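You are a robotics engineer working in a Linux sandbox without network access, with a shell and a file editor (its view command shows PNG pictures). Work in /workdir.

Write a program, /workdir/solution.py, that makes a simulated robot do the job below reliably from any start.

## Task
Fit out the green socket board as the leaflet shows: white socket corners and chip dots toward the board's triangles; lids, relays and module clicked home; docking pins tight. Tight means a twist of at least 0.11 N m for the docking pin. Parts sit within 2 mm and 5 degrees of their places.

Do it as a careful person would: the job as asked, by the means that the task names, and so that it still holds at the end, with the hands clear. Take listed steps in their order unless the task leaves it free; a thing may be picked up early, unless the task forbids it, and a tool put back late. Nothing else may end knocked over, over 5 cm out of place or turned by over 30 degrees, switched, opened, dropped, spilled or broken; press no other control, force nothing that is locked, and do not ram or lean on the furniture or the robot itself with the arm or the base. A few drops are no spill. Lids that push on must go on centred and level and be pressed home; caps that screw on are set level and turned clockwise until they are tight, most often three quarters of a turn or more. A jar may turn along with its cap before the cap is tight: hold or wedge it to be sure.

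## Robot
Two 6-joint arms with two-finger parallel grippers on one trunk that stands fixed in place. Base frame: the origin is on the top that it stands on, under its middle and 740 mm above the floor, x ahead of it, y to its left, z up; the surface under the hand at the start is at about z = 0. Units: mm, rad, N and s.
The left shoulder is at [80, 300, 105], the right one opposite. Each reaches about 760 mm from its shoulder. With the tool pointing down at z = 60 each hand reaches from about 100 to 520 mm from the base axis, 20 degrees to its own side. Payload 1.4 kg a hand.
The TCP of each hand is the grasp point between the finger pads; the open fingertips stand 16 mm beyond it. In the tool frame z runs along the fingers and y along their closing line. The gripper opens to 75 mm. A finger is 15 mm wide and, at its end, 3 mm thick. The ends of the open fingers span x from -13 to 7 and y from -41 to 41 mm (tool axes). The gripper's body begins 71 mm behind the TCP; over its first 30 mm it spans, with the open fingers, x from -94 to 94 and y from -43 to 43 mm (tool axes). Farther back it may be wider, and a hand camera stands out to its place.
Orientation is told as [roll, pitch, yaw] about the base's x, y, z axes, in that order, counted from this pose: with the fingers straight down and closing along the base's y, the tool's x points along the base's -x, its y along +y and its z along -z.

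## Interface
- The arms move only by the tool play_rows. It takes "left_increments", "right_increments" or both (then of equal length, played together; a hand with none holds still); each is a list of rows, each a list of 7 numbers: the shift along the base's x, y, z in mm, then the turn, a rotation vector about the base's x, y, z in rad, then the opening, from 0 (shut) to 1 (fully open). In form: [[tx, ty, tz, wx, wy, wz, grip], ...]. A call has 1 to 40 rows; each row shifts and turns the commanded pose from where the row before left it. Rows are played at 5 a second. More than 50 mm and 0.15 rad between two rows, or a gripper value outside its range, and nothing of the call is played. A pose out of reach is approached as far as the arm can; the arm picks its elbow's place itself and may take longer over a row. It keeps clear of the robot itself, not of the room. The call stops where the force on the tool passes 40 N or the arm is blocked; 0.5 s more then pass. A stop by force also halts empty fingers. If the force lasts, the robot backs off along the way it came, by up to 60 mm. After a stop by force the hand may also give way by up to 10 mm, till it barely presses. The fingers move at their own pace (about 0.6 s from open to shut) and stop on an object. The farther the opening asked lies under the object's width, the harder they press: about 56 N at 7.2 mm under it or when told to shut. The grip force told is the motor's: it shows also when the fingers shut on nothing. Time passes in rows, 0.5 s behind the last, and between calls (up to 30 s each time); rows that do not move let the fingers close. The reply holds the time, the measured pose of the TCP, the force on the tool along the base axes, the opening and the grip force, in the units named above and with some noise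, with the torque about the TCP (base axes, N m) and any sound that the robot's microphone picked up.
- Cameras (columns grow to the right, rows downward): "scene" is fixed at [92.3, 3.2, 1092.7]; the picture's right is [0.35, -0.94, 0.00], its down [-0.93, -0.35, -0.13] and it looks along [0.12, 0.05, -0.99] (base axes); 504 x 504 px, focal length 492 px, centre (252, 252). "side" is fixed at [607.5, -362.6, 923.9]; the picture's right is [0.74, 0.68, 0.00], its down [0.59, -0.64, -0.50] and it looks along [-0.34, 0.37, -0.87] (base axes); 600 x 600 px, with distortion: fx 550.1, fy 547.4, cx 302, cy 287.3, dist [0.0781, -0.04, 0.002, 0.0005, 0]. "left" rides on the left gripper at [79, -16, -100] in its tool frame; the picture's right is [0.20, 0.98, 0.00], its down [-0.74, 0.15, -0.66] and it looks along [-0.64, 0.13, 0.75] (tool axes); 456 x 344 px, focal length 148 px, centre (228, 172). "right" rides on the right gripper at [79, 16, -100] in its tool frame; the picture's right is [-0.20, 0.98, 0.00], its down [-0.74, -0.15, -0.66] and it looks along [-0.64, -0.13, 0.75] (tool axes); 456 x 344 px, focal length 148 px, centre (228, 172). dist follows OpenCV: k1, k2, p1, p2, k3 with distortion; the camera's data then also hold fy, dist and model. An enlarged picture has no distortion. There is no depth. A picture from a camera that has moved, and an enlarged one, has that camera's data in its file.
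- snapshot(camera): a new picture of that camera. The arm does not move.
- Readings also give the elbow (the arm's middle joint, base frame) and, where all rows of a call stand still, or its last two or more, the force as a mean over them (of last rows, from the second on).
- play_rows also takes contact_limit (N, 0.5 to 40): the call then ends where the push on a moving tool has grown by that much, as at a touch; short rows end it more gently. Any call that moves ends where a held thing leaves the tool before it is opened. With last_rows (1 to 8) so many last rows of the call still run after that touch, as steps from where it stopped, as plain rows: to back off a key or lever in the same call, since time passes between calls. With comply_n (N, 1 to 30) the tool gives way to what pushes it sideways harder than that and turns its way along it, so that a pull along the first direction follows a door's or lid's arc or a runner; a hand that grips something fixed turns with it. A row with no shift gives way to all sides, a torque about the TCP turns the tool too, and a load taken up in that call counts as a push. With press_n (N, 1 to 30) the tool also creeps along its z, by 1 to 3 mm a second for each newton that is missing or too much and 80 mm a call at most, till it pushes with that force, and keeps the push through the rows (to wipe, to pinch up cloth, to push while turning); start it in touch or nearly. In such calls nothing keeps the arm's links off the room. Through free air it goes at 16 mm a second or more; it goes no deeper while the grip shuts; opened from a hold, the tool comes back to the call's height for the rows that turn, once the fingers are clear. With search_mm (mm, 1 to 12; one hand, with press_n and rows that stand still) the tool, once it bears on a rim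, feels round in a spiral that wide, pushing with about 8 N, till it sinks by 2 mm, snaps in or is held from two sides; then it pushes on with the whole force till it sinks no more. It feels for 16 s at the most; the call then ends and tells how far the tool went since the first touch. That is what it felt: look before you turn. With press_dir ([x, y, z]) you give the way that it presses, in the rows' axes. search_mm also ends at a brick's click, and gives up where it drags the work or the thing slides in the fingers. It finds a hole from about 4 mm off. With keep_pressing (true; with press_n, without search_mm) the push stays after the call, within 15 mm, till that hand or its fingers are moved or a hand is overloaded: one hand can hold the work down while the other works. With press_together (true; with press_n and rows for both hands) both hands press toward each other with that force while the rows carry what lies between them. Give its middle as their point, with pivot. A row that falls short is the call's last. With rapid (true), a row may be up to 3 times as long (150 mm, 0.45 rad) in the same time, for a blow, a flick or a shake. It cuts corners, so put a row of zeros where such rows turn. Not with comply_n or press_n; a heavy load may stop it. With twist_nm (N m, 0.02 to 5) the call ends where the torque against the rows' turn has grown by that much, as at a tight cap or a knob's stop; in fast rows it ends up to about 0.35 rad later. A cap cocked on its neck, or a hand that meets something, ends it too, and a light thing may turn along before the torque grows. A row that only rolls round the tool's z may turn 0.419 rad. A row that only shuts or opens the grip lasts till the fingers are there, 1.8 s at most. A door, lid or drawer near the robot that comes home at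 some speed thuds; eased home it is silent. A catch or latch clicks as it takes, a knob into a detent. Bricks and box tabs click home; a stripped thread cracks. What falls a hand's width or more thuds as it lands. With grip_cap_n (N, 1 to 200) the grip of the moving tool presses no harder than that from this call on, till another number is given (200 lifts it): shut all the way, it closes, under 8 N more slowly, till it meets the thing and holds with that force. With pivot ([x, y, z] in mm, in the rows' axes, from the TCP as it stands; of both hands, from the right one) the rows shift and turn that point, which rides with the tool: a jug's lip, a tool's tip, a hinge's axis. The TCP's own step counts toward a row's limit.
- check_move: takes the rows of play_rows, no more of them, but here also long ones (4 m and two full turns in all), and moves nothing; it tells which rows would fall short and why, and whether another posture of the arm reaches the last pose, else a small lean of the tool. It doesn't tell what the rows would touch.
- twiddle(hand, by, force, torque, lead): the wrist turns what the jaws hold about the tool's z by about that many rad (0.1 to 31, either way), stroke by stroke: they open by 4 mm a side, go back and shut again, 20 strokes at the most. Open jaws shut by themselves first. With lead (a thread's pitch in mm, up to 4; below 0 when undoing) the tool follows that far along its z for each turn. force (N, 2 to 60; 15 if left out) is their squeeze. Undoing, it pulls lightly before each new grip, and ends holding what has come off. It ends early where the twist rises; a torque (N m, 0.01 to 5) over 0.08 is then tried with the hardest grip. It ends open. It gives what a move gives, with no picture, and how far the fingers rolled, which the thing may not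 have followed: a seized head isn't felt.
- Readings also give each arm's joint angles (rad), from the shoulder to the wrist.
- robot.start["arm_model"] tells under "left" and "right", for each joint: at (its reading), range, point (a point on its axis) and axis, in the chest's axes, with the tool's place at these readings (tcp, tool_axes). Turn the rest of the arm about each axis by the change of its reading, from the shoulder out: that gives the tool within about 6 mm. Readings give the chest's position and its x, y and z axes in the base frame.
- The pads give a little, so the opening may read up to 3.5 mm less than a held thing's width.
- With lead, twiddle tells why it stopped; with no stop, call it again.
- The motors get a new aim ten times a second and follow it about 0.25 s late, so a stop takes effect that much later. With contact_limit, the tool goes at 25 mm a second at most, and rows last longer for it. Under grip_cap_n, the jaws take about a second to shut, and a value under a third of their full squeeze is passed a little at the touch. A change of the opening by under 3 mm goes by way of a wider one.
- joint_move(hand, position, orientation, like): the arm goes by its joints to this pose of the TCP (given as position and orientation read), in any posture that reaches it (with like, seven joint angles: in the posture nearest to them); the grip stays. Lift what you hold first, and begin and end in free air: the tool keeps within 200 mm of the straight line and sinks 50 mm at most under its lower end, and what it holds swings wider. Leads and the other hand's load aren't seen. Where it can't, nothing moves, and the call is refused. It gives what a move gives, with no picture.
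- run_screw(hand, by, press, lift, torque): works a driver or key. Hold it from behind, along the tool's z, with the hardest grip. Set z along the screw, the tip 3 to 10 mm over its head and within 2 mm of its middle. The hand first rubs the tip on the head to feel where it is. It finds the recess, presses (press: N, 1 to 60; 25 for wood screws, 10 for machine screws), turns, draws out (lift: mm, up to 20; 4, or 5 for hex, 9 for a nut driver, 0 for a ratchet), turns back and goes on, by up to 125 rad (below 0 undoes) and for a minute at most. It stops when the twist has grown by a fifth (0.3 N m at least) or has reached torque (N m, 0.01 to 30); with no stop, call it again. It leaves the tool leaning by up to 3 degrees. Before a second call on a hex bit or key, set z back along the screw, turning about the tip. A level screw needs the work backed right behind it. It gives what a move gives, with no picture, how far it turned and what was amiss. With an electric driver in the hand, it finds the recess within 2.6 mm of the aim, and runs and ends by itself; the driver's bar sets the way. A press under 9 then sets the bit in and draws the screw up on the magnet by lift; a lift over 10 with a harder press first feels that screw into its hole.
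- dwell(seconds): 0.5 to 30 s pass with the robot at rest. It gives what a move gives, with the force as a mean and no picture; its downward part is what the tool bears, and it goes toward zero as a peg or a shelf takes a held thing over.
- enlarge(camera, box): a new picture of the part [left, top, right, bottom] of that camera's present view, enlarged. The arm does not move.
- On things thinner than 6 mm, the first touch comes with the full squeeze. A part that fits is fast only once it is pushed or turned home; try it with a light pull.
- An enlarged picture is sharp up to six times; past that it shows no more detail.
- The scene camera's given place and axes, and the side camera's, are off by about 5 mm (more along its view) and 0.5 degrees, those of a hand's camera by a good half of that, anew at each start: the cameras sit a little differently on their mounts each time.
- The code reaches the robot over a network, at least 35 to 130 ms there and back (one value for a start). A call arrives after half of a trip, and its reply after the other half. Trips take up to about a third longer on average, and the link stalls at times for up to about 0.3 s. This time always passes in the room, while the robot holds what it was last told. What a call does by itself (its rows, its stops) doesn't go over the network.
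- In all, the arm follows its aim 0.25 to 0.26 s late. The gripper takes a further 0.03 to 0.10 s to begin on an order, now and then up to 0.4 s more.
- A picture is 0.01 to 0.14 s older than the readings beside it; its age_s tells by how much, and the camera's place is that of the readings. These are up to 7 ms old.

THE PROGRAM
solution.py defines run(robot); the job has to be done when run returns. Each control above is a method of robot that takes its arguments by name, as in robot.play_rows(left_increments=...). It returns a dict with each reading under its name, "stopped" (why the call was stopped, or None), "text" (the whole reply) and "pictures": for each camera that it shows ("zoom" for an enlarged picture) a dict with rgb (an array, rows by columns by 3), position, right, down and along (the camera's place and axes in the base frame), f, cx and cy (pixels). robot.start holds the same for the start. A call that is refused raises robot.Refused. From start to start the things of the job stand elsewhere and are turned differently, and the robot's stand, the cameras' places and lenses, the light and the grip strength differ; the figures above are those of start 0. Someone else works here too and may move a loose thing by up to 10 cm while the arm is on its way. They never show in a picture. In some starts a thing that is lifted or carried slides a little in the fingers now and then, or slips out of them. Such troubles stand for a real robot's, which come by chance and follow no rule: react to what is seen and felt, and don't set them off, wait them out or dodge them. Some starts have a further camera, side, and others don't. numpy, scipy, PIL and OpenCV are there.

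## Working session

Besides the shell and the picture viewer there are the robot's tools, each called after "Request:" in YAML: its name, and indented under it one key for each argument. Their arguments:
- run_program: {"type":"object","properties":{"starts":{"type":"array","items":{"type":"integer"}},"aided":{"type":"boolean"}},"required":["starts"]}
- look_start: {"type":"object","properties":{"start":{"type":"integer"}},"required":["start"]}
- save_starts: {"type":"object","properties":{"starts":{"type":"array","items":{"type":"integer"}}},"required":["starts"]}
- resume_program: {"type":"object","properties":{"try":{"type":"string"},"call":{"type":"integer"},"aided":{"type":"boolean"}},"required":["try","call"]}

Start 0 reads:
t: 0.0
left_position: [398.7, 297.8, 131.3]
left_orientation: [-0.004, -0.004, 0.002]
left_contact_force: [-0.7, 0.3, 0.1]
left_wrist_torque: [0.0, 0.01, 0.01]
left_width: 74.8
left_gripper_force: 0.2
left_joint angles: [0.003, 0.435, 0.0, 1.267, 1.436, 1.567, 0.005]
left_elbow: [188.0, 298.4, 344.4]
right_position: [397.8, -298.0, 130.8]
right_orientation: [0.002, 0.001, -0.004]
right_contact_force: [-0.8, -0.3, 0.1]
right_wrist_torque: [0.0, -0.01, -0.02]
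right_width: 74.8
right_gripper_force: 0.0
right_joint angles: [0.003, 0.436, 0.0, 1.269, 1.438, 1.569, 0.007]
right_elbow: [193.5, -299.8, 342.8]
chest position: [0.1, -0.1, 105.0]
chest axes: [[1.0, 0.0, 0.0], [0.0, 1.0, 0.0], [0.0, 0.0, 1.0]]
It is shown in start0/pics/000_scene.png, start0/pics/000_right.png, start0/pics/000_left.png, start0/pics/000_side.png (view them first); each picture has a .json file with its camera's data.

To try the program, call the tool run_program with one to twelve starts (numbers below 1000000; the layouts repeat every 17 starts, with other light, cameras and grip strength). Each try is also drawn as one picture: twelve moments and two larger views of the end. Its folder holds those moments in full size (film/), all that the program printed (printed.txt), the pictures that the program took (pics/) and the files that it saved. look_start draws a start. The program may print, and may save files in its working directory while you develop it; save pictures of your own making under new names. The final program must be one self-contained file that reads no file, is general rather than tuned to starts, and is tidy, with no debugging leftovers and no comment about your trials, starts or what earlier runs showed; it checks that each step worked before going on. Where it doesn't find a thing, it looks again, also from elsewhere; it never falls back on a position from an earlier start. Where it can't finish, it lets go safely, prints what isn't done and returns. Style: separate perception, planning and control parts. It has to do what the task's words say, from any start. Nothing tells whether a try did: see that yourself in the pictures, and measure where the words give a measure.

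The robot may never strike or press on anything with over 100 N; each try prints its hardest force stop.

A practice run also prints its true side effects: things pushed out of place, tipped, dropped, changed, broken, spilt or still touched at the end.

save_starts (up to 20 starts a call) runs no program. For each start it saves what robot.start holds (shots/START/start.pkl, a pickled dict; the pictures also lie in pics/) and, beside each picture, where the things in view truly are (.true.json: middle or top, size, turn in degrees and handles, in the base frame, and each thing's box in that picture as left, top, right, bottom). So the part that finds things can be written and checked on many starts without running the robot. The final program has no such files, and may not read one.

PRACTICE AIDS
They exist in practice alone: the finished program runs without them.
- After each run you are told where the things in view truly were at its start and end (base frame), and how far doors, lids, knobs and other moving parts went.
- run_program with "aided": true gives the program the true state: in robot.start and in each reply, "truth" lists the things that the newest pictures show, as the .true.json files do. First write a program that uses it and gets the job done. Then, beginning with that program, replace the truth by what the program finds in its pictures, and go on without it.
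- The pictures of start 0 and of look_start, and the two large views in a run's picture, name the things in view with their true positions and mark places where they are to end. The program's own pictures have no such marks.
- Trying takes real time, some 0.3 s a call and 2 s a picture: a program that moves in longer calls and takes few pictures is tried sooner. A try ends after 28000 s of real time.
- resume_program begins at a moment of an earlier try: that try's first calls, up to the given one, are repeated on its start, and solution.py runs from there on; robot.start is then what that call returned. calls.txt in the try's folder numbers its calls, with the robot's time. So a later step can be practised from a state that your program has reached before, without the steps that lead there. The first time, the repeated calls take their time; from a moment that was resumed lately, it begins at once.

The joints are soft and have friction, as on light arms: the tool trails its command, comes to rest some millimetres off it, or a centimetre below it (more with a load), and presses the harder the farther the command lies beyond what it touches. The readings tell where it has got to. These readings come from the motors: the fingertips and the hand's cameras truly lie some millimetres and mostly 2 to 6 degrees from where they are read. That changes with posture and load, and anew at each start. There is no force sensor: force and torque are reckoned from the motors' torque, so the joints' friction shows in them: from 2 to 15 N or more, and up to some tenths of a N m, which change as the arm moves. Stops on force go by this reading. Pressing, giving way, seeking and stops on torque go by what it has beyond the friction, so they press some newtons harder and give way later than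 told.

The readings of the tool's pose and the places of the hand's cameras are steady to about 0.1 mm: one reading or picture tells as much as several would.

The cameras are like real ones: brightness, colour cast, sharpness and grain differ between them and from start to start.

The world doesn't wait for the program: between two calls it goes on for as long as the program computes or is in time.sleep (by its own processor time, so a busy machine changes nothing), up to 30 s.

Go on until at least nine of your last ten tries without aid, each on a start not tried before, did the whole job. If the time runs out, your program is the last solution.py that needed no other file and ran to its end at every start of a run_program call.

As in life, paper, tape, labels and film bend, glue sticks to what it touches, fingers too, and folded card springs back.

```bash
cd /workdir; ls -laR . | head -50; cat start0/pics/*.json; nproc; free -g; python3 -c "import cv2, scipy, numpy; print(cv2.__version__, scipy.__version__, numpy.__version__)"
```

```text
.:
total 16
drwxr-xr-x  4 agent agent 4096 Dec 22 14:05 .
drwxr-xr-x 22 root  root  4096 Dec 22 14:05 ..
drwxr-xr-x  2 agent agent 4096 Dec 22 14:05 pics
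drwxr-xr-x  3 agent agent 4096 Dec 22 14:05 start0

./pics:
total 8
drwxr-xr-x 2 agent agent 4096 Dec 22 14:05 .
drwxr-xr-x 4 agent agent 4096 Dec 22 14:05 ..

./start0:
total 12
drwxr-xr-x 3 agent agent 4096 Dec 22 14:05 .
drwxr-xr-x 4 agent agent 4096 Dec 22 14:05 ..
drwxr-xr-x 2 agent agent 4096 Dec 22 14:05 pics

./start0/pics:
total 1332
drwxr-xr-x 2 agent agent   4096 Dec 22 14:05 .
drwxr-xr-x 3 agent agent   4096 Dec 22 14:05 ..
-rw-r--r-- 1 agent agent    196 Jan  1  1970 000_left.json
-rw-r--r-- 1 agent agent 230053 Jan  1  1970 000_left.png
-rw-r--r-- 1 agent agent    197 Jan  1  1970 000_right.json
-rw-r--r-- 1 agent agent 209518 Jan  1  1970 000_right.png
-rw-r--r-- 1 agent agent    193 Jan  1  1970 000_scene.json
-rw-r--r-- 1 agent agent 378872 Jan  1  1970 000_scene.png
-rw-r--r-- 1 agent agent    269 Jan  1  1970 000_side.json
-rw-r--r-- 1 agent agent 511469 Jan  1  1970 000_side.png
{"position": [319.7, 282.6, 232.1], "right": [-0.2047, 0.9788, -0.0024], "down": [0.7373, 0.1558, 0.6574], "along": [0.6438, 0.1328, -0.7536], "f": 147.8, "cx": 228.0, "cy": 172.0, "age_s": 0.033}{"position": [319.5, -282.2, 231.7], "right": [0.2051, 0.9787, 0.0015], "down": [0.7401, -0.1561, 0.6541], "along": [0.6405, -0.1331, -0.7563], "f": 147.8, "cx": 228.0, "cy": 172.0, "age_s": 0.034}{"position": [92.3, 3.2, 1092.7], "right": [0.3533, -0.9355, 0.0], "down": [-0.9271, -0.3502, -0.1334], "along": [0.1248, 0.0471, -0.9911], "f": 491.8, "cx": 252.0, "cy": 252.0, "age_s": 0.071}{"position": [607.5, -362.6, 923.9], "right": [0.7364, 0.6766, 0.0], "down": [0.5866, -0.6385, -0.4982], "along": [-0.337, 0.3668, -0.8671], "f": 550.1, "cx": 302.0, "cy": 287.3, "fy": 547.4, "dist": [0.0781, -0.04, 0.002, 0.0005, 0], "model": "radial", "age_s": 0.092}2
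               total        used        free      shared  buff/cache   available
Mem:               3           0           3           0           0           3
Swap:              0           0           0
4.12.0 1.16.1 2.3.5
```

View /workdir/start0/pics/000_scene.png

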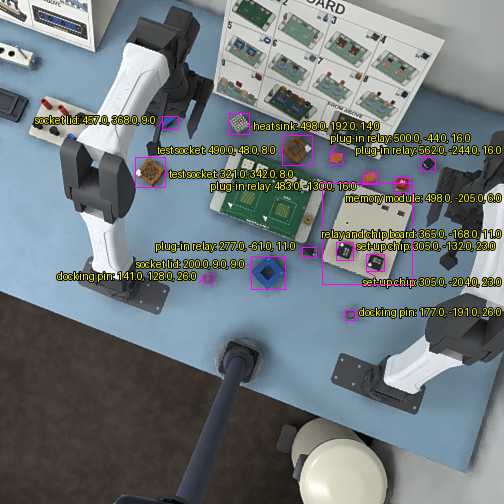

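View /workdir/start0/pics/000_side.png

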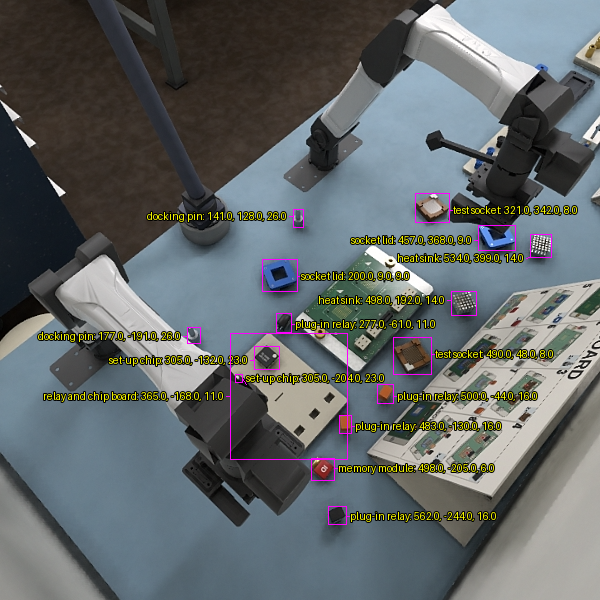

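View /workdir/start0/pics/000_left.png

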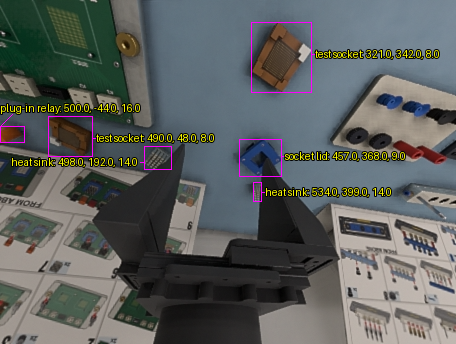

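View /workdir/start0/pics/000_right.png

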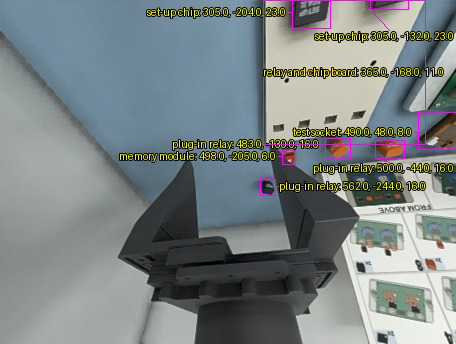

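Request:
save_starts:
  starts: [0,1,2,3,4,5,6,7,8,9,10,11,12,13,14,15,16]

```text
shots/0: start.pkl, pics/000_scene.true.json, pics/000_right.true.json, pics/000_left.true.json, pics/000_side.true.json
shots/1: start.pkl, pics/000_scene.true.json, pics/000_right.true.json, pics/000_left.true.json, pics/000_side.true.json
shots/2: start.pkl, pics/000_scene.true.json, pics/000_right.true.json, pics/000_left.true.json, pics/000_side.true.json
shots/3: start.pkl, pics/000_scene.true.json, pics/000_right.true.json, pics/000_left.true.json, pics/000_side.true.json
shots/4: start.pkl, pics/000_scene.true.json, pics/000_right.true.json, pics/000_left.true.json, pics/000_side.true.json
shots/5: start.pkl, pics/000_scene.true.json, pics/000_right.true.json, pics/000_left.true.json, pics/000_side.true.json
shots/6: start.pkl, pics/000_scene.true.json, pics/000_right.true.json, pics/000_left.true.json, pics/000_side.true.json
shots/7: start.pkl, pics/000_scene.true.json, pics/000_right.true.json, pics/000_left.true.json, pics/000_side.true.json
shots/8: start.pkl, pics/000_scene.true.json, pics/000_right.true.json, pics/000_left.true.json, pics/000_side.true.json
shots/9: start.pkl, pics/000_scene.true.json, pics/000_right.true.json, pics/000_left.true.json, pics/000_side.true.json
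shots/10: start.pkl, pics/000_scene.true.json, pics/000_right.true.json, pics/000_left.true.json, pics/000_side.true.json
shots/11: start.pkl, pics/000_scene.true.json, pics/000_right.true.json, pics/000_left.true.json, pics/000_side.true.json
shots/12: start.pkl, pics/000_scene.true.json, pics/000_right.true.json, pics/000_left.true.json, pics/000_side.true.json
shots/13: start.pkl, pics/000_scene.true.json, pics/000_right.true.json, pics/000_left.true.json, pics/000_side.true.json
shots/14: start.pkl, pics/000_scene.true.json, pics/000_right.true.json, pics/000_left.true.json, pics/000_side.true.json
shots/15: start.pkl, pics/000_scene.true.json, pics/000_right.true.json, pics/000_left.true.json, pics/000_side.true.json
shots/16: start.pkl, pics/000_scene.true.json, pics/000_right.true.json, pics/000_left.true.json, pics/000_side.true.json
```

```bash
cd /workdir; ls -la shots/0 shots/0/pics; cat shots/0/pics/000_scene.true.json; echo; python3 -c "
import pickle
d=pickle.load(open('shots/0/start.pkl','rb'))
for k,v in d.items():
    if k=='pictures':
        for c,p in v.items(): print(c,{a:(b if a!='rgb' else b.shape) for a,b in p.items()})
    else: print(k,v)
"
```

```text
shots/0:
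total 2736
drwxr-xr-x  3 agent agent    4096 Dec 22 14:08 .
drwxr-xr-x 19 agent agent    4096 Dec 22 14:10 ..
drwxr-xr-x  2 agent agent    4096 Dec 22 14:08 pics
-rw-r--r--  1 agent agent 2788383 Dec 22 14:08 start.pkl

shots/0/pics:
total 1324
drwxr-xr-x 2 agent agent   4096 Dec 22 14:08 .
drwxr-xr-x 3 agent agent   4096 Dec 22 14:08 ..
-rw-r--r-- 1 agent agent    196 Jan  1  1970 000_left.json
-rw-r--r-- 1 agent agent 226288 Jan  1  1970 000_left.png
-rw-r--r-- 1 agent agent   2402 Jan  1  1970 000_left.true.json
-rw-r--r-- 1 agent agent    197 Jan  1  1970 000_right.json
-rw-r--r-- 1 agent agent 202700 Jan  1  1970 000_right.png
-rw-r--r-- 1 agent agent   2458 Jan  1  1970 000_right.true.json
-rw-r--r-- 1 agent agent    193 Jan  1  1970 000_scene.json
-rw-r--r-- 1 agent agent 368650 Jan  1  1970 000_scene.png
-rw-r--r-- 1 agent agent   2670 Jan  1  1970 000_scene.true.json
-rw-r--r-- 1 agent agent    269 Jan  1  1970 000_side.json
-rw-r--r-- 1 agent agent 504809 Jan  1  1970 000_side.png
-rw-r--r-- 1 agent agent   2699 Jan  1  1970 000_side.true.json
{"time_s": 0.0, "things": [{"name": "test socket", "centre": [490.0, 48.0, 8.0], "size": [48.0, 48.0, 17.0], "yaw": 68.0, "tilt": 0, "foot_top_z": [0.0, 17.0], "box": [282, 135, 312, 165]}, {"name": "set-up chip", "centre": [305.0, -132.0, 23.0], "size": [31.0, 31.0, 4.0], "yaw": -180.0, "tilt": 0, "foot_top_z": [21.0, 25.0], "box": [336, 242, 353, 260]}, {"name": "heat sink", "centre": [498.0, 192.0, 14.0], "size": [32.0, 32.0, 27.0], "yaw": -33.0, "tilt": 0, "foot_top_z": [0.0, 27.0], "box": [229, 113, 249, 134]}, {"name": "test socket", "centre": [321.0, 342.0, 8.0], "size": [48.0, 48.0, 17.0], "yaw": -106.0, "tilt": 0, "foot_top_z": [0.0, 17.0], "box": [135, 157, 165, 187]}, {"name": "set-up chip", "centre": [305.0, -204.0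, 23.0], "size": [31.0, 31.0, 4.0], "yaw": -90.0, "tilt": 0, "foot_top_z": [21.0, 25.0], "box": [366, 254, 384, 271]}, {"name": "heat sink", "centre": [534.0, 399.0, 14.0], "size": [32.0, 32.0, 27.0], "yaw": -66.0, "tilt": 0, "foot_top_z": [0.0, 27.0]}, {"name": "socket lid", "centre": [200.0, 9.0, 9.0], "size": [55.0, 55.0, 18.0], "yaw": 153.0, "tilt": 0, "foot_top_z": [0.0, 18.0], "box": [251, 256, 285, 289]}, {"name": "docking pin", "centre": [141.0, 128.0, 26.0], "size": [20.0, 20.0, 52.0], "yaw": -175.0, "tilt": 0, "foot_top_z": [0.0, 52.0], "box": [203, 274, 213, 283]}, {"name": "socket lid", "centre": [457.0, 368.0, 9.0], "size": [55.0, 55.0, 18.0], "yaw": -122.0, "tilt": 0, "foot_top_z": [0.0, 18.0], "box": [162, 116, 178, 129]}, {"name": "docking pin", "centre": [177.0, -191.0, 26.0], "size": [20.0, 20.0, 52.0], "yaw": 22.0, "tilt": 0, "foot_top_z": [0.0, 52.0], "box": [345, 310, 355, 320]}, {"name": "plug-in relay", "centre": [483.0, -130.0, 16.0], "size": [22.0, 16.0, 31.0], "yaw": 135.0, "tilt": 0, "foot_top_z": [0.0, 31.0], "box": [363, 172, 376, 184]}, {"name": "plug-in relay", "centre": [562.0, -244.0, 16.0], "size": [22.0, 16.0, 31.0], "yaw": 65.0, "tilt": 0, "foot_top_z": [0.0, 31.0], "box": [421, 157, 435, 171]}, {"name": "plug-in relay", "centre": [500.0, -44.0, 16.0], "size": [22.0, 16.0, 31.0], "yaw": -81.0, "tilt": 0, "foot_top_z": [0.0, 31.0], "box": [330, 153, 342, 164]}, {"name": "plug-in relay", "centre": [277.0, -61.0, 11.0], "size": [22.0, 16.0, 31.0], "yaw": 100.0, "tilt": 90, "foot_top_z": [0.0, 22.0], "box": [302, 247, 316, 257]}, {"name": "memory module", "centre": [498.0, -205.0, 6.0], "size": [26.0, 12.0, 30.0], "yaw": 94.0, "tilt": 90, "foot_top_z": [0.0, 12.0], "box": [395, 177, 409, 192]}, {"name": "relay and chip board", "centre": [365.0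, -168.0, 11.0], "size": [152.0, 190.0, 21.0], "yaw": -90.0, "tilt": 0, "foot_top_z": [0.0, 21.0], "box": [322, 183, 412, 284]}]}
stopped None
text t: 0.0
left_position: [398.7, 297.8, 131.3]
left_orientation: [-0.004, -0.004, 0.002]
left_contact_force: [-0.7, 0.3, 0.1]
left_wrist_torque: [0.0, 0.01, 0.01]
left_width: 74.8
left_gripper_force: 0.2
left_joint angles: [0.003, 0.435, 0.0, 1.267, 1.436, 1.567, 0.005]
left_elbow: [188.0, 298.4, 344.4]
right_position: [397.8, -298.0, 130.8]
right_orientation: [0.002, 0.001, -0.004]
right_contact_force: [-0.8, -0.3, 0.1]
right_wrist_torque: [0.0, -0.01, -0.02]
right_width: 74.8
right_gripper_force: 0.0
right_joint angles: [0.003, 0.436, 0.0, 1.269, 1.438, 1.569, 0.007]
right_elbow: [193.5, -299.8, 342.8]
chest position: [0.1, -0.1, 105.0]
chest axes: [[1.0, 0.0, 0.0], [0.0, 1.0, 0.0], [0.0, 0.0, 1.0]]
t 0.0
left_position [398.7, 297.8, 131.3]
left_orientation [-0.004, -0.004, 0.002]
left_contact_force [-0.7, 0.3, 0.1]
left_wrist_torque [0.0, 0.01, 0.01]
left_width 74.8
left_gripper_force 0.2
left_joint angles [0.003, 0.435, 0.0, 1.267, 1.436, 1.567, 0.005]
left_elbow [188.0, 298.4, 344.4]
right_position [397.8, -298.0, 130.8]
right_orientation [0.002, 0.001, -0.004]
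right_contact_force [-0.8, -0.3, 0.1]
right_wrist_torque [0.0, -0.01, -0.02]
right_width 74.8
right_gripper_force 0.0
right_joint angles [0.003, 0.436, 0.0, 1.269, 1.438, 1.569, 0.007]
right_elbow [193.5, -299.8, 342.8]
chest position [0.1, -0.1, 105.0]
chest axes [[1.0, 0.0, 0.0], [0.0, 1.0, 0.0], [0.0, 0.0, 1.0]]
scene {'position': array([  92.3,    3.2, 1092.7]), 'right': array([ 0.3533, -0.9355,  0.    ]), 'down': array([-0.9271, -0.3502, -0.1334]), 'along': array([ 0.1248,  0.0471, -0.9911]), 'f': 491.8, 'cx': 252.0, 'cy': 252.0, 'age_s': 0.071, 'rgb': (504, 504, 3)}
right {'position': array([ 319.5, -282.2,  231.7]), 'right': array([0.2051, 0.9787, 0.0015]), 'down': array([ 0.7401, -0.1561,  0.6541]), 'along': array([ 0.6405, -0.1331, -0.7563]), 'f': 147.8, 'cx': 228.0, 'cy': 172.0, 'age_s': 0.034, 'rgb': (344, 456, 3)}
left {'position': array([319.7, 282.6, 232.1]), 'right': array([-0.2047,  0.9788, -0.0024]), 'down': array([0.7373, 0.1558, 0.6574]), 'along': array([ 0.6438,  0.1328, -0.7536]), 'f': 147.8, 'cx': 228.0, 'cy': 172.0, 'age_s': 0.033, 'rgb': (344, 456, 3)}
side {'position': array([ 607.5, -362.6,  923.9]), 'right': array([0.7364, 0.6766, 0.    ]), 'down': array([ 0.5866, -0.6385, -0.4982]), 'along': array([-0.337 ,  0.3668, -0.8671]), 'f': 550.1, 'cx': 302.0, 'cy': 287.3, 'fy': 547.4, 'dist': array([ 0.0781, -0.04  ,  0.002 ,  0.0005,  0.    ]), 'model': 'radial', 'age_s': 0.092, 'rgb': (600, 600, 3)}
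arm_model {'left': {'at': [0.00401, 0.43546, 0.0, 1.26763, 1.43588, 1.56818, 0.00541], 'range': [[-2.58309, 3.01942], [-1.53589, 2.05949], [0.0, 0.0], [0.03491, 3.05433], [-1.53589, 1.53589], [0.03491, 3.10669], [-2.05949, 2.05949]], 'point': [[60.0, 300.0, -40.9], [80.0, 299.9, 0.0], [80.0, 299.9, 0.0], [191.3, 299.4, 239.4], [442.1, 298.4, 266.6], [481.8, 298.3, 192.7], [442.4, 298.4, 157.3]], 'axis': [[0.0, 0.0, -1.0], [0.004, 1.0, 0.0], [0.0, 0.0, 0.0], [0.004, 1.0, 0.0], [0.004, 1.0, 0.0], [1.0, -0.004, 0.0028], [-0.0028, 0.0027, 1.0]], 'slides': [False, False, False, False, False, False, False], 'tcp': [398.8, 297.9, 26.2], 'tool_axes': [[-1.0, -0.0014, -0.0028], [-0.0014, 1.0, -0.0027], [0.0028, -0.0027, -1.0]]}, 'right': {'at': [0.00384, 0.43563, 0.0, 1.26938, 1.43798, 1.56905, 0.00663], 'range': [[-2.58309, 3.01942], [-1.53589, 2.05949], [0.0, 0.0], [0.03491, 3.05433], [-1.53589, 1.53589], [0.03491, 3.10669], [-2.05949, 2.05949]], 'point': [[60.0, -300.0, -40.9], [80.0, -299.9, 0.0], [80.0, -299.9, 0.0], [191.4, -299.5, 239.4], [442.2, -298.5, 266.1], [481.6, -298.4, 192.0], [442.1, -298.5, 156.8]], 'axis': [[0.0, 0.0, 1.0], [-0.0038, 1.0, 0.0], [0.0, 0.0, 0.0], [-0.0038, 1.0, 0.0], [-0.0038, 1.0, 0.0], [-1.0, -0.0038, 0.0014], [-0.0014, 0.0017, -1.0]], 'slides': [False, False, False, False, False, False, False], 'tcp': [397.9, -298.1, 25.8], 'tool_axes': [[-1.0, 0.0028, 0.0014], [0.0028, 1.0, 0.0017], [-0.0014, 0.0017, -1.0]]}}
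```

```bash
cd /workdir; python3 -c "
from PIL import Image
ims=[Image.open(f'shots/{i}/pics/000_scene.png') for i in range(17)]
for k in range(3):
    W=Image.new('RGB',(504*3,504*2))
    for j in range(6):
        if k*6+j<17: W.paste(ims[k*6+j],((j%3)*504,(j//3)*504))
    W.save(f'/tmp/m{k}.png')
"
```

```text
(no output)
```

View /tmp/m0.png

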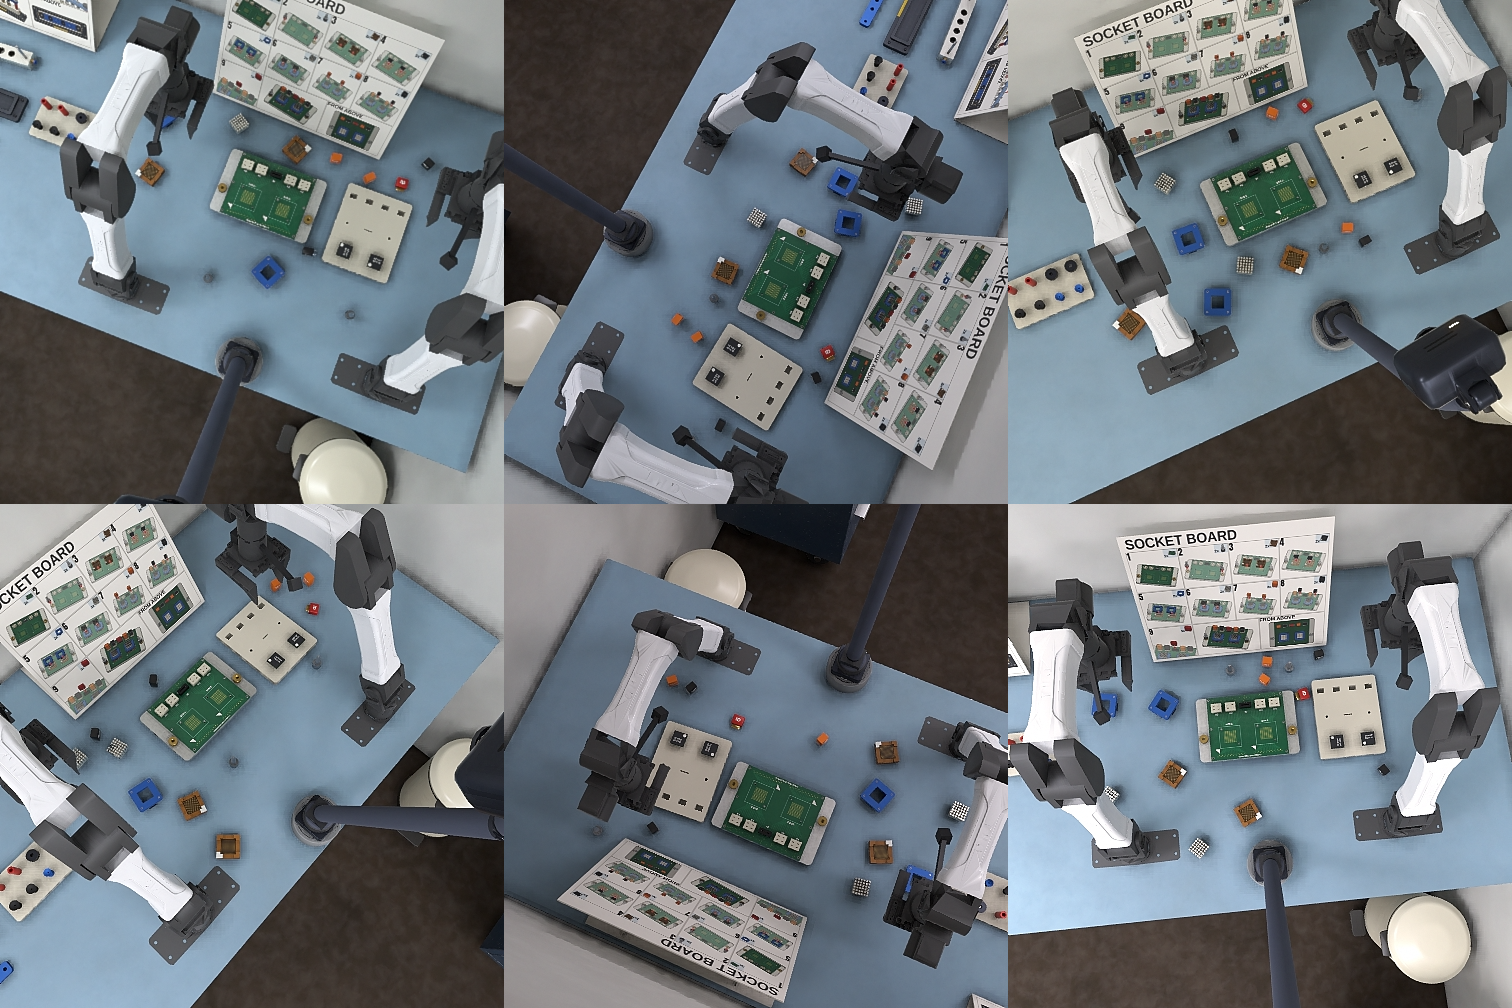

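View /tmp/m1.png

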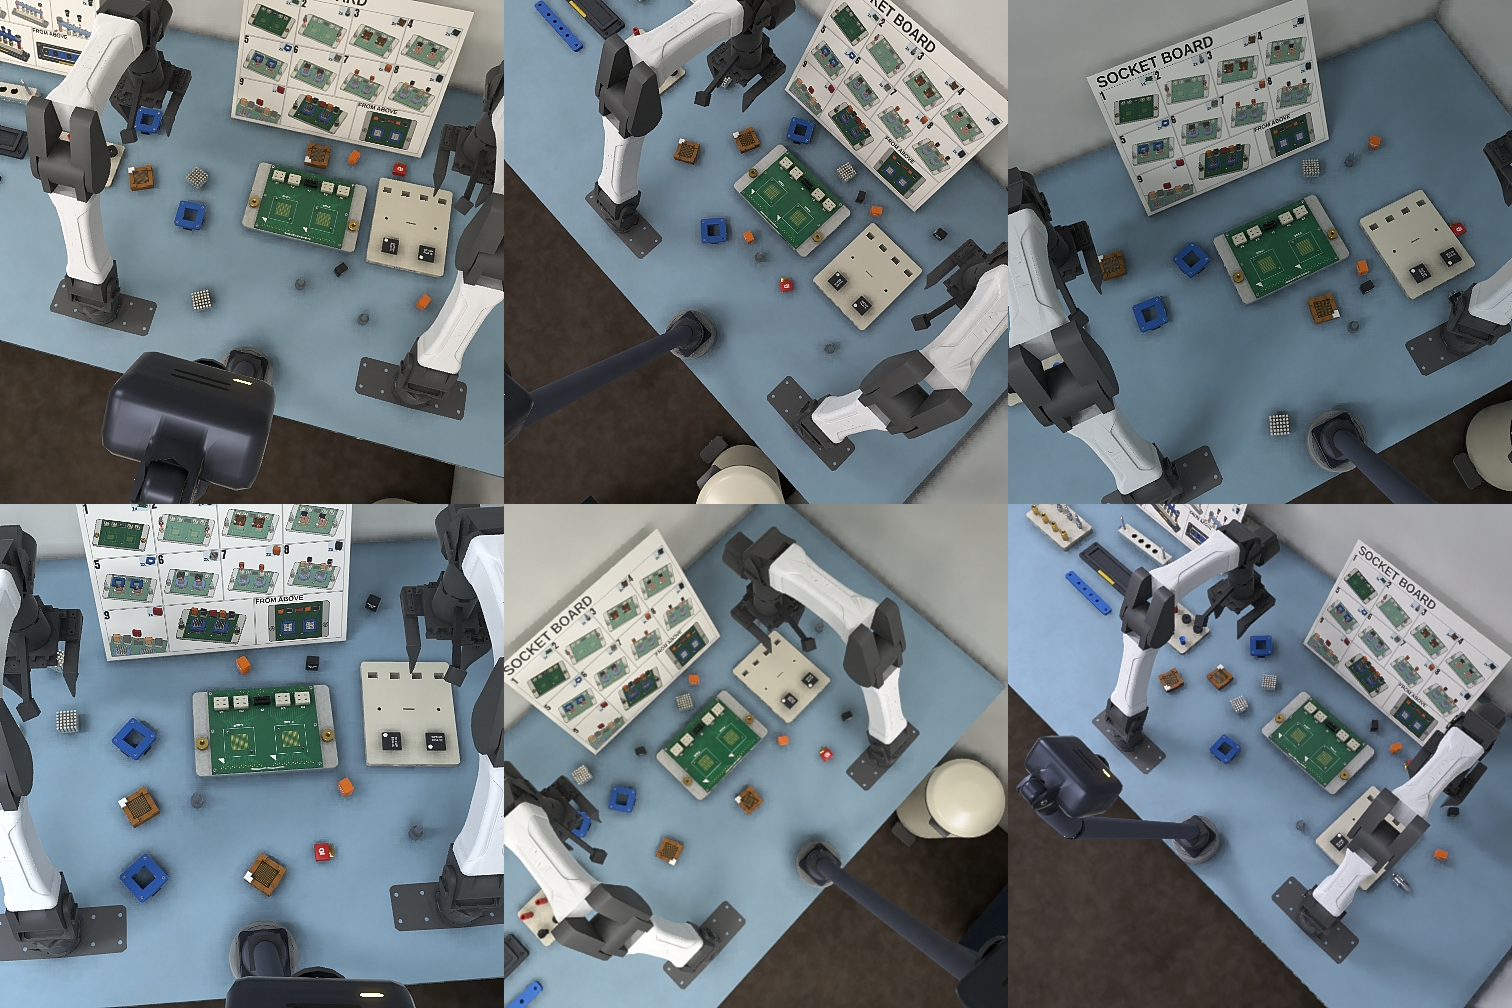

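View /tmp/m2.png

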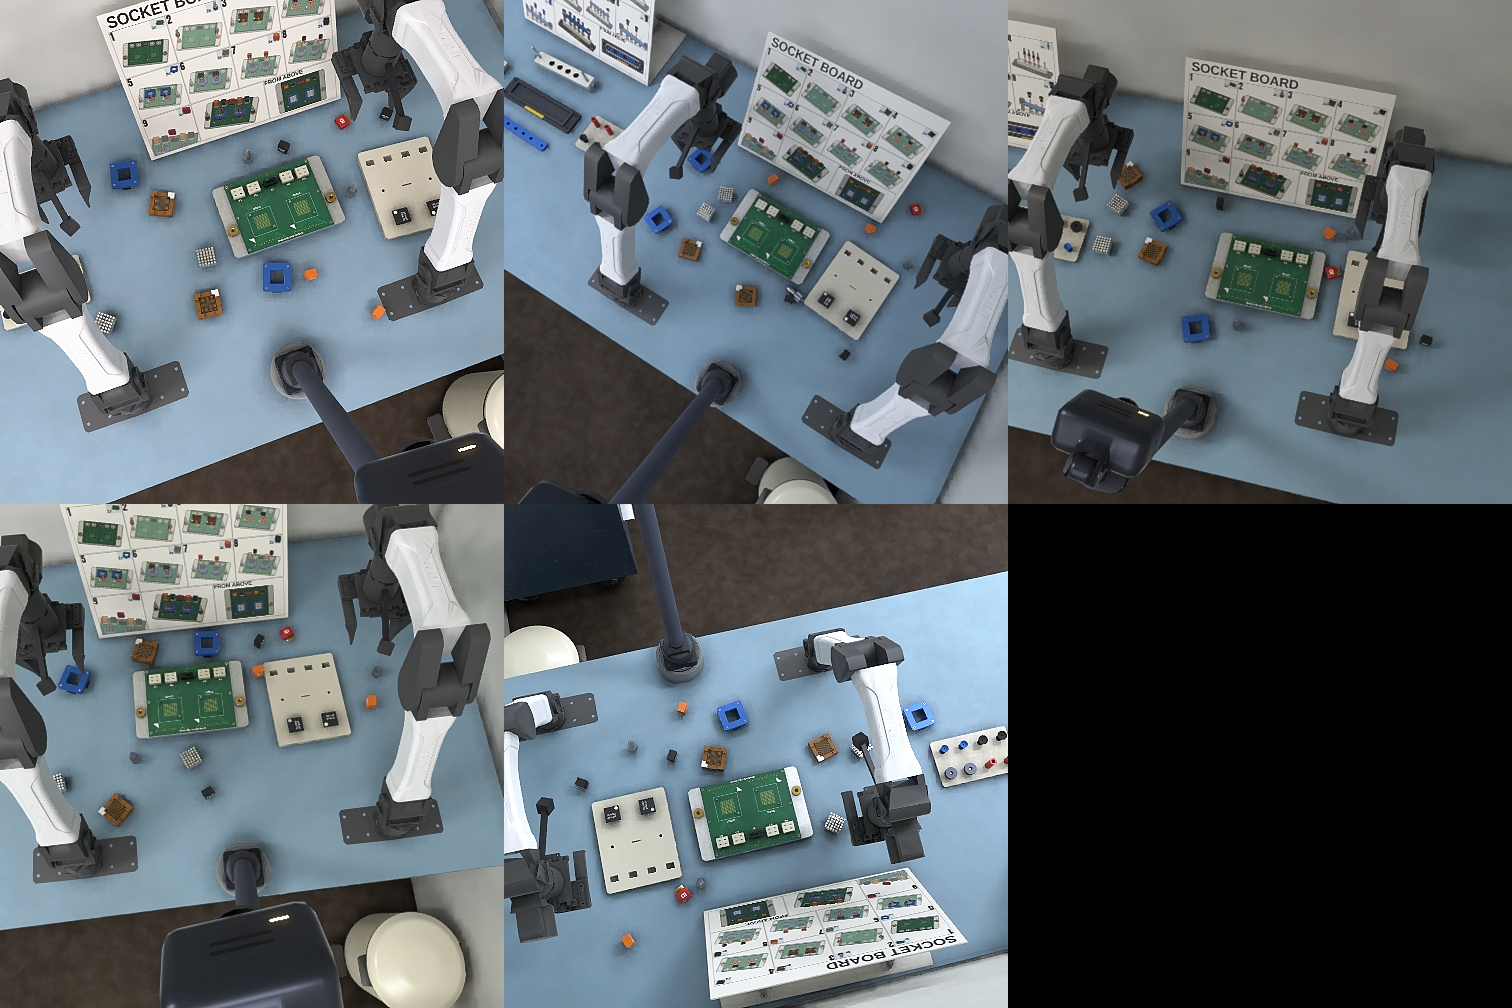

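```bash
cd /workdir; python3 -c "
import json,glob,pickle
for i in range(17):
    seen={}
    for f in glob.glob(f'shots/{i}/pics/*.true.json'):
        for t in json.load(open(f))['things']:
            seen[(t['name'],tuple(t['centre']))]=t
    d=pickle.load(open(f'shots/{i}/start.pkl','rb'))
    print('---',i,list(d['pictures']),d['left_position'],d['right_position'],d['pictures']['scene']['position'],d['pictures']['scene']['f'],d['pictures']['scene']['rgb'].shape,d['pictures']['left']['f'],d['pictures']['left']['rgb'].shape, 'dist' in d['pictures']['scene'], 'dist' in d['pictures']['left'])
    print('; '.join(f\"{k[0].split()[-1]} {[int(x) for x in k[1]]} y{t['yaw']:.0f}\"+(f\" T{t['tilt']}\" if t['tilt'] else '') for k,t in sorted(seen.items())))
"
cat > solution.py <<'EOF'
import numpy as np
def run(robot):
    for box in ([215,0,445,160],[215,0,330,115],[330,0,445,115],[215,50,330,165],[300,60,415,175],[205,140,330,250],[315,175,420,290],[245,235,365,330],[220,105,320,175],[320,140,440,200]):
        r=robot.enlarge(camera="scene",box=box)
        print(r['text'], {k:(v if k!='rgb' else v.shape) for k,v in r['pictures']['zoom'].items()})
    for box in ([370,260,600,550],[290,240,430,380],[250,190,350,340]):
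        r=robot.enlarge(camera="side",box=box)
        print(r['text'], {k:(v if k!='rgb' else v.shape) for k,v in r['pictures']['zoom'].items()})
    for box in ([0,0,140,140],[230,10,330,110]):
        r=robot.enlarge(camera="left",box=box)
        print(r['text'], {k:(v if k!='rgb' else v.shape) for k,v in r['pictures']['zoom'].items()})
EOF
```

```text
--- 0 ['scene', 'right', 'left', 'side'] [398.7, 297.8, 131.3] [397.8, -298.0, 130.8] [  92.3    3.2 1092.7] 491.8 (504, 504, 3) 147.8 (344, 456, 3) False False
pin [141, 128, 26] y-175; pin [177, -191, 26] y22; sink [498, 192, 14] y-33; sink [534, 399, 14] y-66; module [498, -205, 6] y94 T90; relay [277, -61, 11] y100 T90; relay [483, -130, 16] y135; relay [500, -44, 16] y-81; relay [562, -244, 16] y65; board [365, -168, 11] y-90; chip [305, -204, 23] y-90; chip [305, -132, 23] y-180; lid [200, 9, 9] y153; lid [457, 368, 9] y-122; socket [321, 342, 8] y-106; socket [490, 48, 8] y68
--- 1 ['scene', 'right', 'left', 'side'] [399.0, 297.8, 122.3] [397.8, -298.0, 130.8] [ 335.8  -64.5 1086.1] 489.6 (504, 504, 3) 147.8 (344, 456, 3) False False
pin [235, -45, 26] y110; pin [326, -334, 26] y-111; sink [240, 158, 14] y-96; sink [545, 339, 14] y-75; module [512, -42, 6] y-130 T90; relay [185, -121, 16] y-103; relay [240, -135, 16] y57; relay [367, -276, 16] y89; relay [507, -99, 16] y-42; board [375, -162, 11] y-95; chip [312, -192, 23] y-95; chip [319, -120, 23] y175; lid [378, 320, 9] y-92; lid [429, 239, 9] y15; socket [229, 20, 8] y-87; socket [278, 325, 8] y168
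--- 2 ['scene', 'right', 'left', 'side'] [396.6, 297.7, 132.2] [398.7, -298.1, 130.9] [ -74.6  211.  1398.6] 682.3 (504, 504, 3) 147.8 (344, 456, 3) False False
pin [155, -45, 26] y-167; pin [379, -375, 26] y-169; sink [187, 119, 14] y151; sink [416, 201, 14] y33; module [463, -149, 6] y-163 T90; relay [133, -129, 16] y95; relay [174, -108, 16] y65; relay [456, 26, 16] y177; relay [470, -70, 16] y-138; board [315, -218, 11] y-90; chip [255, -254, 23] y-90; chip [255, -182, 23] y180; lid [141, 199, 9] y66; lid [287, 203, 9] y-94; socket [159, 21, 8] y-45; socket [174, 380, 8] y-153
--- 3 ['scene', 'right', 'left', 'side'] [399.1, 297.8, 131.2] [398.5, -297.9, 130.7] [ -27.8  240.1 1034.8] 499.2 (504, 504, 3) 147.8 (344, 456, 3) False False
pin [212, 20, 26] y20; pin [232, -284, 26] y135; sink [421, 165, 14] y13; sink [470, 239, 14] y-176; module [339, -399, 6] y-60 T90; relay [395, -450, 16] y170; relay [444, -383, 16] y79; relay [479, -2, 16] y-49; relay [481, 174, 16] y-52; board [366, -261, 11] y-90; chip [306, -297, 23] y-90; chip [306, -225, 23] y180; lid [256, 324, 9] y87; lid [303, 197, 9] y-13; socket [100, 159, 8] y-138; socket [215, 147, 8] y-22
--- 4 ['scene', 'right', 'left', 'side'] [399.6, 297.8, 115.4] [399.0, -298.0, 130.7] [ 591.2   33.8 1431.1] 667.7 (504, 504, 3) 147.8 (344, 456, 3) False False
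pin [349, -371, 26] y-36; pin [548, -359, 26] y-29; sink [210, 333, 14] y-3; sink [440, 198, 14] y-80; module [208, -183, 6] y-89 T90; relay [175, 6, 16] y-23; relay [178, -308, 16] y-25; relay [180, -355, 16] y-48; relay [497, -252, 16] y59; chip [292, -212, 23] y-176; chip [297, -284, 23] y-86; lid [243, 162, 9] y70; lid [382, 302, 9] y93; socket [144, 147, 8] y27; socket [354, 211, 8] y-66; nut [381, 395, 17] y-90
--- 5 ['scene', 'right', 'left', 'side'] [397.5, 297.6, 131.7] [398.9, -297.9, 130.8] [  75.4    5.5 1045.2] 450.8 (504, 504, 3) 147.8 (344, 456, 3) False False
pin [445, -92, 26] y-43; pin [451, 47, 26] y-124; sink [47, 154, 14] y-43; sink [183, 348, 14] y138; module [380, -117, 6] y12 T90; relay [179, -280, 16] y-149; relay [421, -32, 16] y48; relay [465, -42, 16] y-103; relay [470, -166, 16] y101; board [315, -218, 11] y-90; chip [255, -254, 23] y-90; chip [255, -182, 23] y180; lid [386, 212, 9] y-126; lid [400, 351, 9] y81; socket [114, 38, 8] y25; socket [220, 203, 8] y51
--- 6 ['scene', 'right', 'left', 'side'] [396.7, 297.6, 131.6] [399.1, -297.8, 130.9] [-132.1  -42.7 1024.1] 547.7 (504, 504, 3) 147.8 (344, 456, 3) False False
pin [160, -188, 26] y31; pin [197, -58, 26] y-154; sink [116, 118, 14] y117; sink [367, 201, 14] y-25; module [506, -205, 6] y-90 T90; relay [221, -293, 16] y154; relay [245, -127, 16] y140; relay [376, -362, 16] y64; relay [497, -105, 16] y159; board [379, -246, 11] y-88; chip [318, -212, 23] y-178; chip [320, -284, 23] y-88; lid [284, 192, 9] y-88; lid [477, 348, 9] y-176; socket [342, 317, 8] y-156; socket [489, -29, 8] y-89
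--- 7 ['scene', 'right', 'left', 'side'] [398.7, 297.9, 132.9] [397.5, -298.2, 131.5] [  65.1 -126.2 1035.5] 470.4 (504, 504, 3) 147.8 (344, 456, 3) False False
pin [192, -221, 26] y170; pin [219, 22, 26] y112; sink [457, 397, 14] y-77; sink [497, 30, 14] y170; module [222, -60, 6] y-32 T90; relay [233, 70, 16] y-107; relay [479, -34, 16] y26; relay [480, -81, 16] y127; relay [544, -214, 16] y94; board [365, -168, 11] y-90; chip [305, -204, 23] y-90; chip [305, -132, 23] y180; lid [188, 136, 9] y-129; lid [496, 176, 9] y-60; socket [271, 320, 8] y-150; socket [391, 247, 8] y-110
--- 8 ['scene', 'right', 'left', 'side'] [399.1, 297.8, 121.4] [223.7, -507.0, 131.2] [  18.1  137.2 1010.4] 544.9 (504, 504, 3) 147.8 (344, 456, 3) False False
pin [161, -127, 26] y-175; pin [475, -298, 26] y179; sink [66, 76, 14] y-22; sink [494, -215, 14] y156; module [248, -419, 6] y-90 T90; relay [124, -335, 8] y93 T90; relay [217, -188, 16] y-88; relay [255, -200, 16] y-12; relay [491, -367, 16] y44; chip [196, -294, 23] y-178; chip [198, -366, 23] y-88; lid [351, 203, 9] y-93; lid [418, 89, 9] y18; socket [218, -96, 8] y-9; socket [478, 234, 8] y172; nut [381, 345, 17] y-90
--- 9 ['scene', 'right', 'left', 'side'] [398.3, 297.8, 133.7] [399.7, -298.0, 130.4] [ -98.6   34.4 1040.9] 685.7 (504, 504, 3) 147.8 (344, 456, 3) False False
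pin [170, -251, 26] y-15; pin [247, 86, 26] y70; sink [399, 293, 14] y-88; sink [517, 313, 14] y148; module [153, -108, 6] y-180 T90; relay [251, -151, 16] y24; relay [480, -122, 16] y-100; relay [484, -4, 16] y28; relay [595, -244, 16] y58; board [381, -276, 11] y-95; chip [319, -307, 23] y-95; chip [324, -235, 23] y175; lid [131, 172, 9] y40; lid [362, 184, 9] y138; socket [124, -12, 8] y-129; socket [245, 178, 8] y-152
--- 10 ['scene', 'right', 'left', 'side'] [399.2, 297.6, 116.7] [399.7, -297.7, 130.2] [ 126.7   73.4 1072.1] 458.2 (504, 504, 3) 147.8 (344, 456, 3) False False
pin [382, -424, 26] y-164; pin [503, -316, 26] y-79; sink [483, -56, 14] y-120; sink [528, 232, 14] y-10; module [157, -201, 6] y82 T90; relay [182, -300, 16] y-114; relay [249, -151, 16] y52; relay [472, 99, 16] y-119; relay [507, -111, 16] y-136; board [365, -268, 11] y-90; chip [305, -304, 23] y-90; chip [305, -232, 23] y180; lid [421, 207, 9] y124; lid [456, 316, 9] y117; socket [209, 5, 8] y175; socket [260, 213, 8] y-70
--- 11 ['scene', 'right', 'left', 'side'] [398.8, 297.9, 121.8] [396.7, -297.9, 131.3] [-138.4 -333.2 1344.5] 613.0 (504, 504, 3) 147.8 (344, 456, 3) False False
pin [186, -141, 26] y67; pin [246, -384, 10] y-5 T90; sink [301, 168, 14] y-18; sink [396, 159, 14] y128; module [474, -227, 6] y49 T90; relay [350, -406, 16] y-65; relay [447, -365, 16] y-50; relay [477, -175, 16] y-25; relay [487, -101, 16] y-141; chip [214, -300, 23] y-92; chip [217, -228, 23] y178; lid [199, 112, 9] y5; lid [459, 248, 9] y135; socket [236, 339, 8] y-16; socket [326, 259, 8] y177; nut [381, 395, 17] y-90
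--- 12 ['scene', 'right', 'left', 'side'] [399.8, 298.0, 121.7] [397.9, -298.0, 122.1] [ -13.2   87.4 1028.4] 539.3 (504, 504, 3) 147.8 (344, 456, 3) False False
pin [291, -227, 26] y175; pin [430, -57, 26] y92; sink [204, 309, 14] y-38; sink [260, 89, 14] y173; module [446, -276, 6] y-168 T90; relay [49, -181, 16] y121; relay [160, -88, 16] y-94; relay [426, -360, 16] y46; relay [427, -134, 16] y-136; chip [202, -370, 23] y-95; chip [209, -298, 23] y175; lid [178, -27, 9] y71; lid [482, 191, 9] y79; socket [174, 115, 8] y83; socket [398, 138, 8] y65; nut [331, 345, 17] y-90
--- 13 ['scene', 'right', 'left', 'side'] [399.0, 297.7, 128.8] [400.0, -298.1, 130.2] [  94.2  -47.  1063.3] 441.6 (504, 504, 3) 147.8 (344, 456, 3) False False
pin [267, -45, 10] y170 T90; pin [468, -243, 26] y-43; sink [326, 245, 14] y-88; sink [391, 229, 14] y24; module [612, -199, 6] y-135 T90; relay [203, -214, 16] y171; relay [246, -40, 16] y97; relay [486, 147, 16] y-25; relay [499, -122, 16] y97; board [348, -156, 11] y-95; chip [285, -187, 23] y-95; chip [291, -115, 23] y175; lid [250, 337, 9] y68; lid [442, 335, 9] y76; socket [201, 52, 8] y-154; socket [228, 229, 8] y106
--- 14 ['scene', 'right', 'left', 'side'] [399.0, 298.0, 130.9] [398.5, -297.5, 130.7] [-173.4 -180.2 1381.3] 692.4 (504, 504, 3) 147.8 (344, 456, 3) False False
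pin [193, -47, 26] y122; pin [445, -238, 26] y-34; sink [302, 276, 14] y1; sink [401, 273, 14] y-112; module [355, -219, 6] y28 T90; relay [178, -367, 16] y-109; relay [245, -429, 16] y-96; relay [433, -194, 16] y74; relay [453, 53, 16] y6; chip [255, -354, 23] y-90; chip [255, -282, 23] y180; lid [169, 36, 9] y-159; lid [399, 163, 9] y136; socket [314, 170, 8] y168; socket [481, 275, 8] y140; nut [331, 345, 17] y-90
--- 15 ['scene', 'right', 'left', 'side'] [398.3, 297.6, 131.8] [398.7, -297.7, 130.8] [-83.1  -5.6 994.4] 507.9 (504, 504, 3) 147.8 (344, 456, 3) False False
pin [247, 191, 26] y172; pin [376, -331, 26] y49; sink [211, 349, 14] y-79; sink [232, 79, 14] y-157; module [495, -157, 6] y111 T90; relay [157, 52, 16] y-65; relay [308, -304, 16] y-7; relay [407, -80, 16] y103; relay [479, -91, 16] y143; board [338, -173, 11] y-87; chip [276, -140, 23] y-177; chip [280, -212, 23] y-87; lid [438, 309, 9] y-113; lid [490, 22, 9] y85; socket [147, 235, 8] y-134; socket [489, 157, 8] y161
--- 16 ['scene', 'right', 'left', 'side'] [400.0, 297.8, 110.2] [398.8, -298.0, 130.8] [ 624.    13.3 1412.3] 692.4 (504, 504, 3) 147.8 (344, 456, 3) False False
pin [172, -139, 26] y16; pin [482, -57, 26] y-79; sink [284, 330, 14] y-63; sink [427, 232, 14] y50; module [492, -99, 6] y-67 T90; relay [114, -19, 16] y149; relay [213, -61, 16] y149; relay [227, -254, 16] y58; relay [558, -219, 16] y25; board [365, -168, 11] y-90; chip [305, -204, 23] y-90; chip [305, -132, 23] y-180; lid [152, 81, 9] y-82; lid [244, 469, 9] y97; socket [234, 24, 8] y68; socket [264, 252, 8] y104
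```

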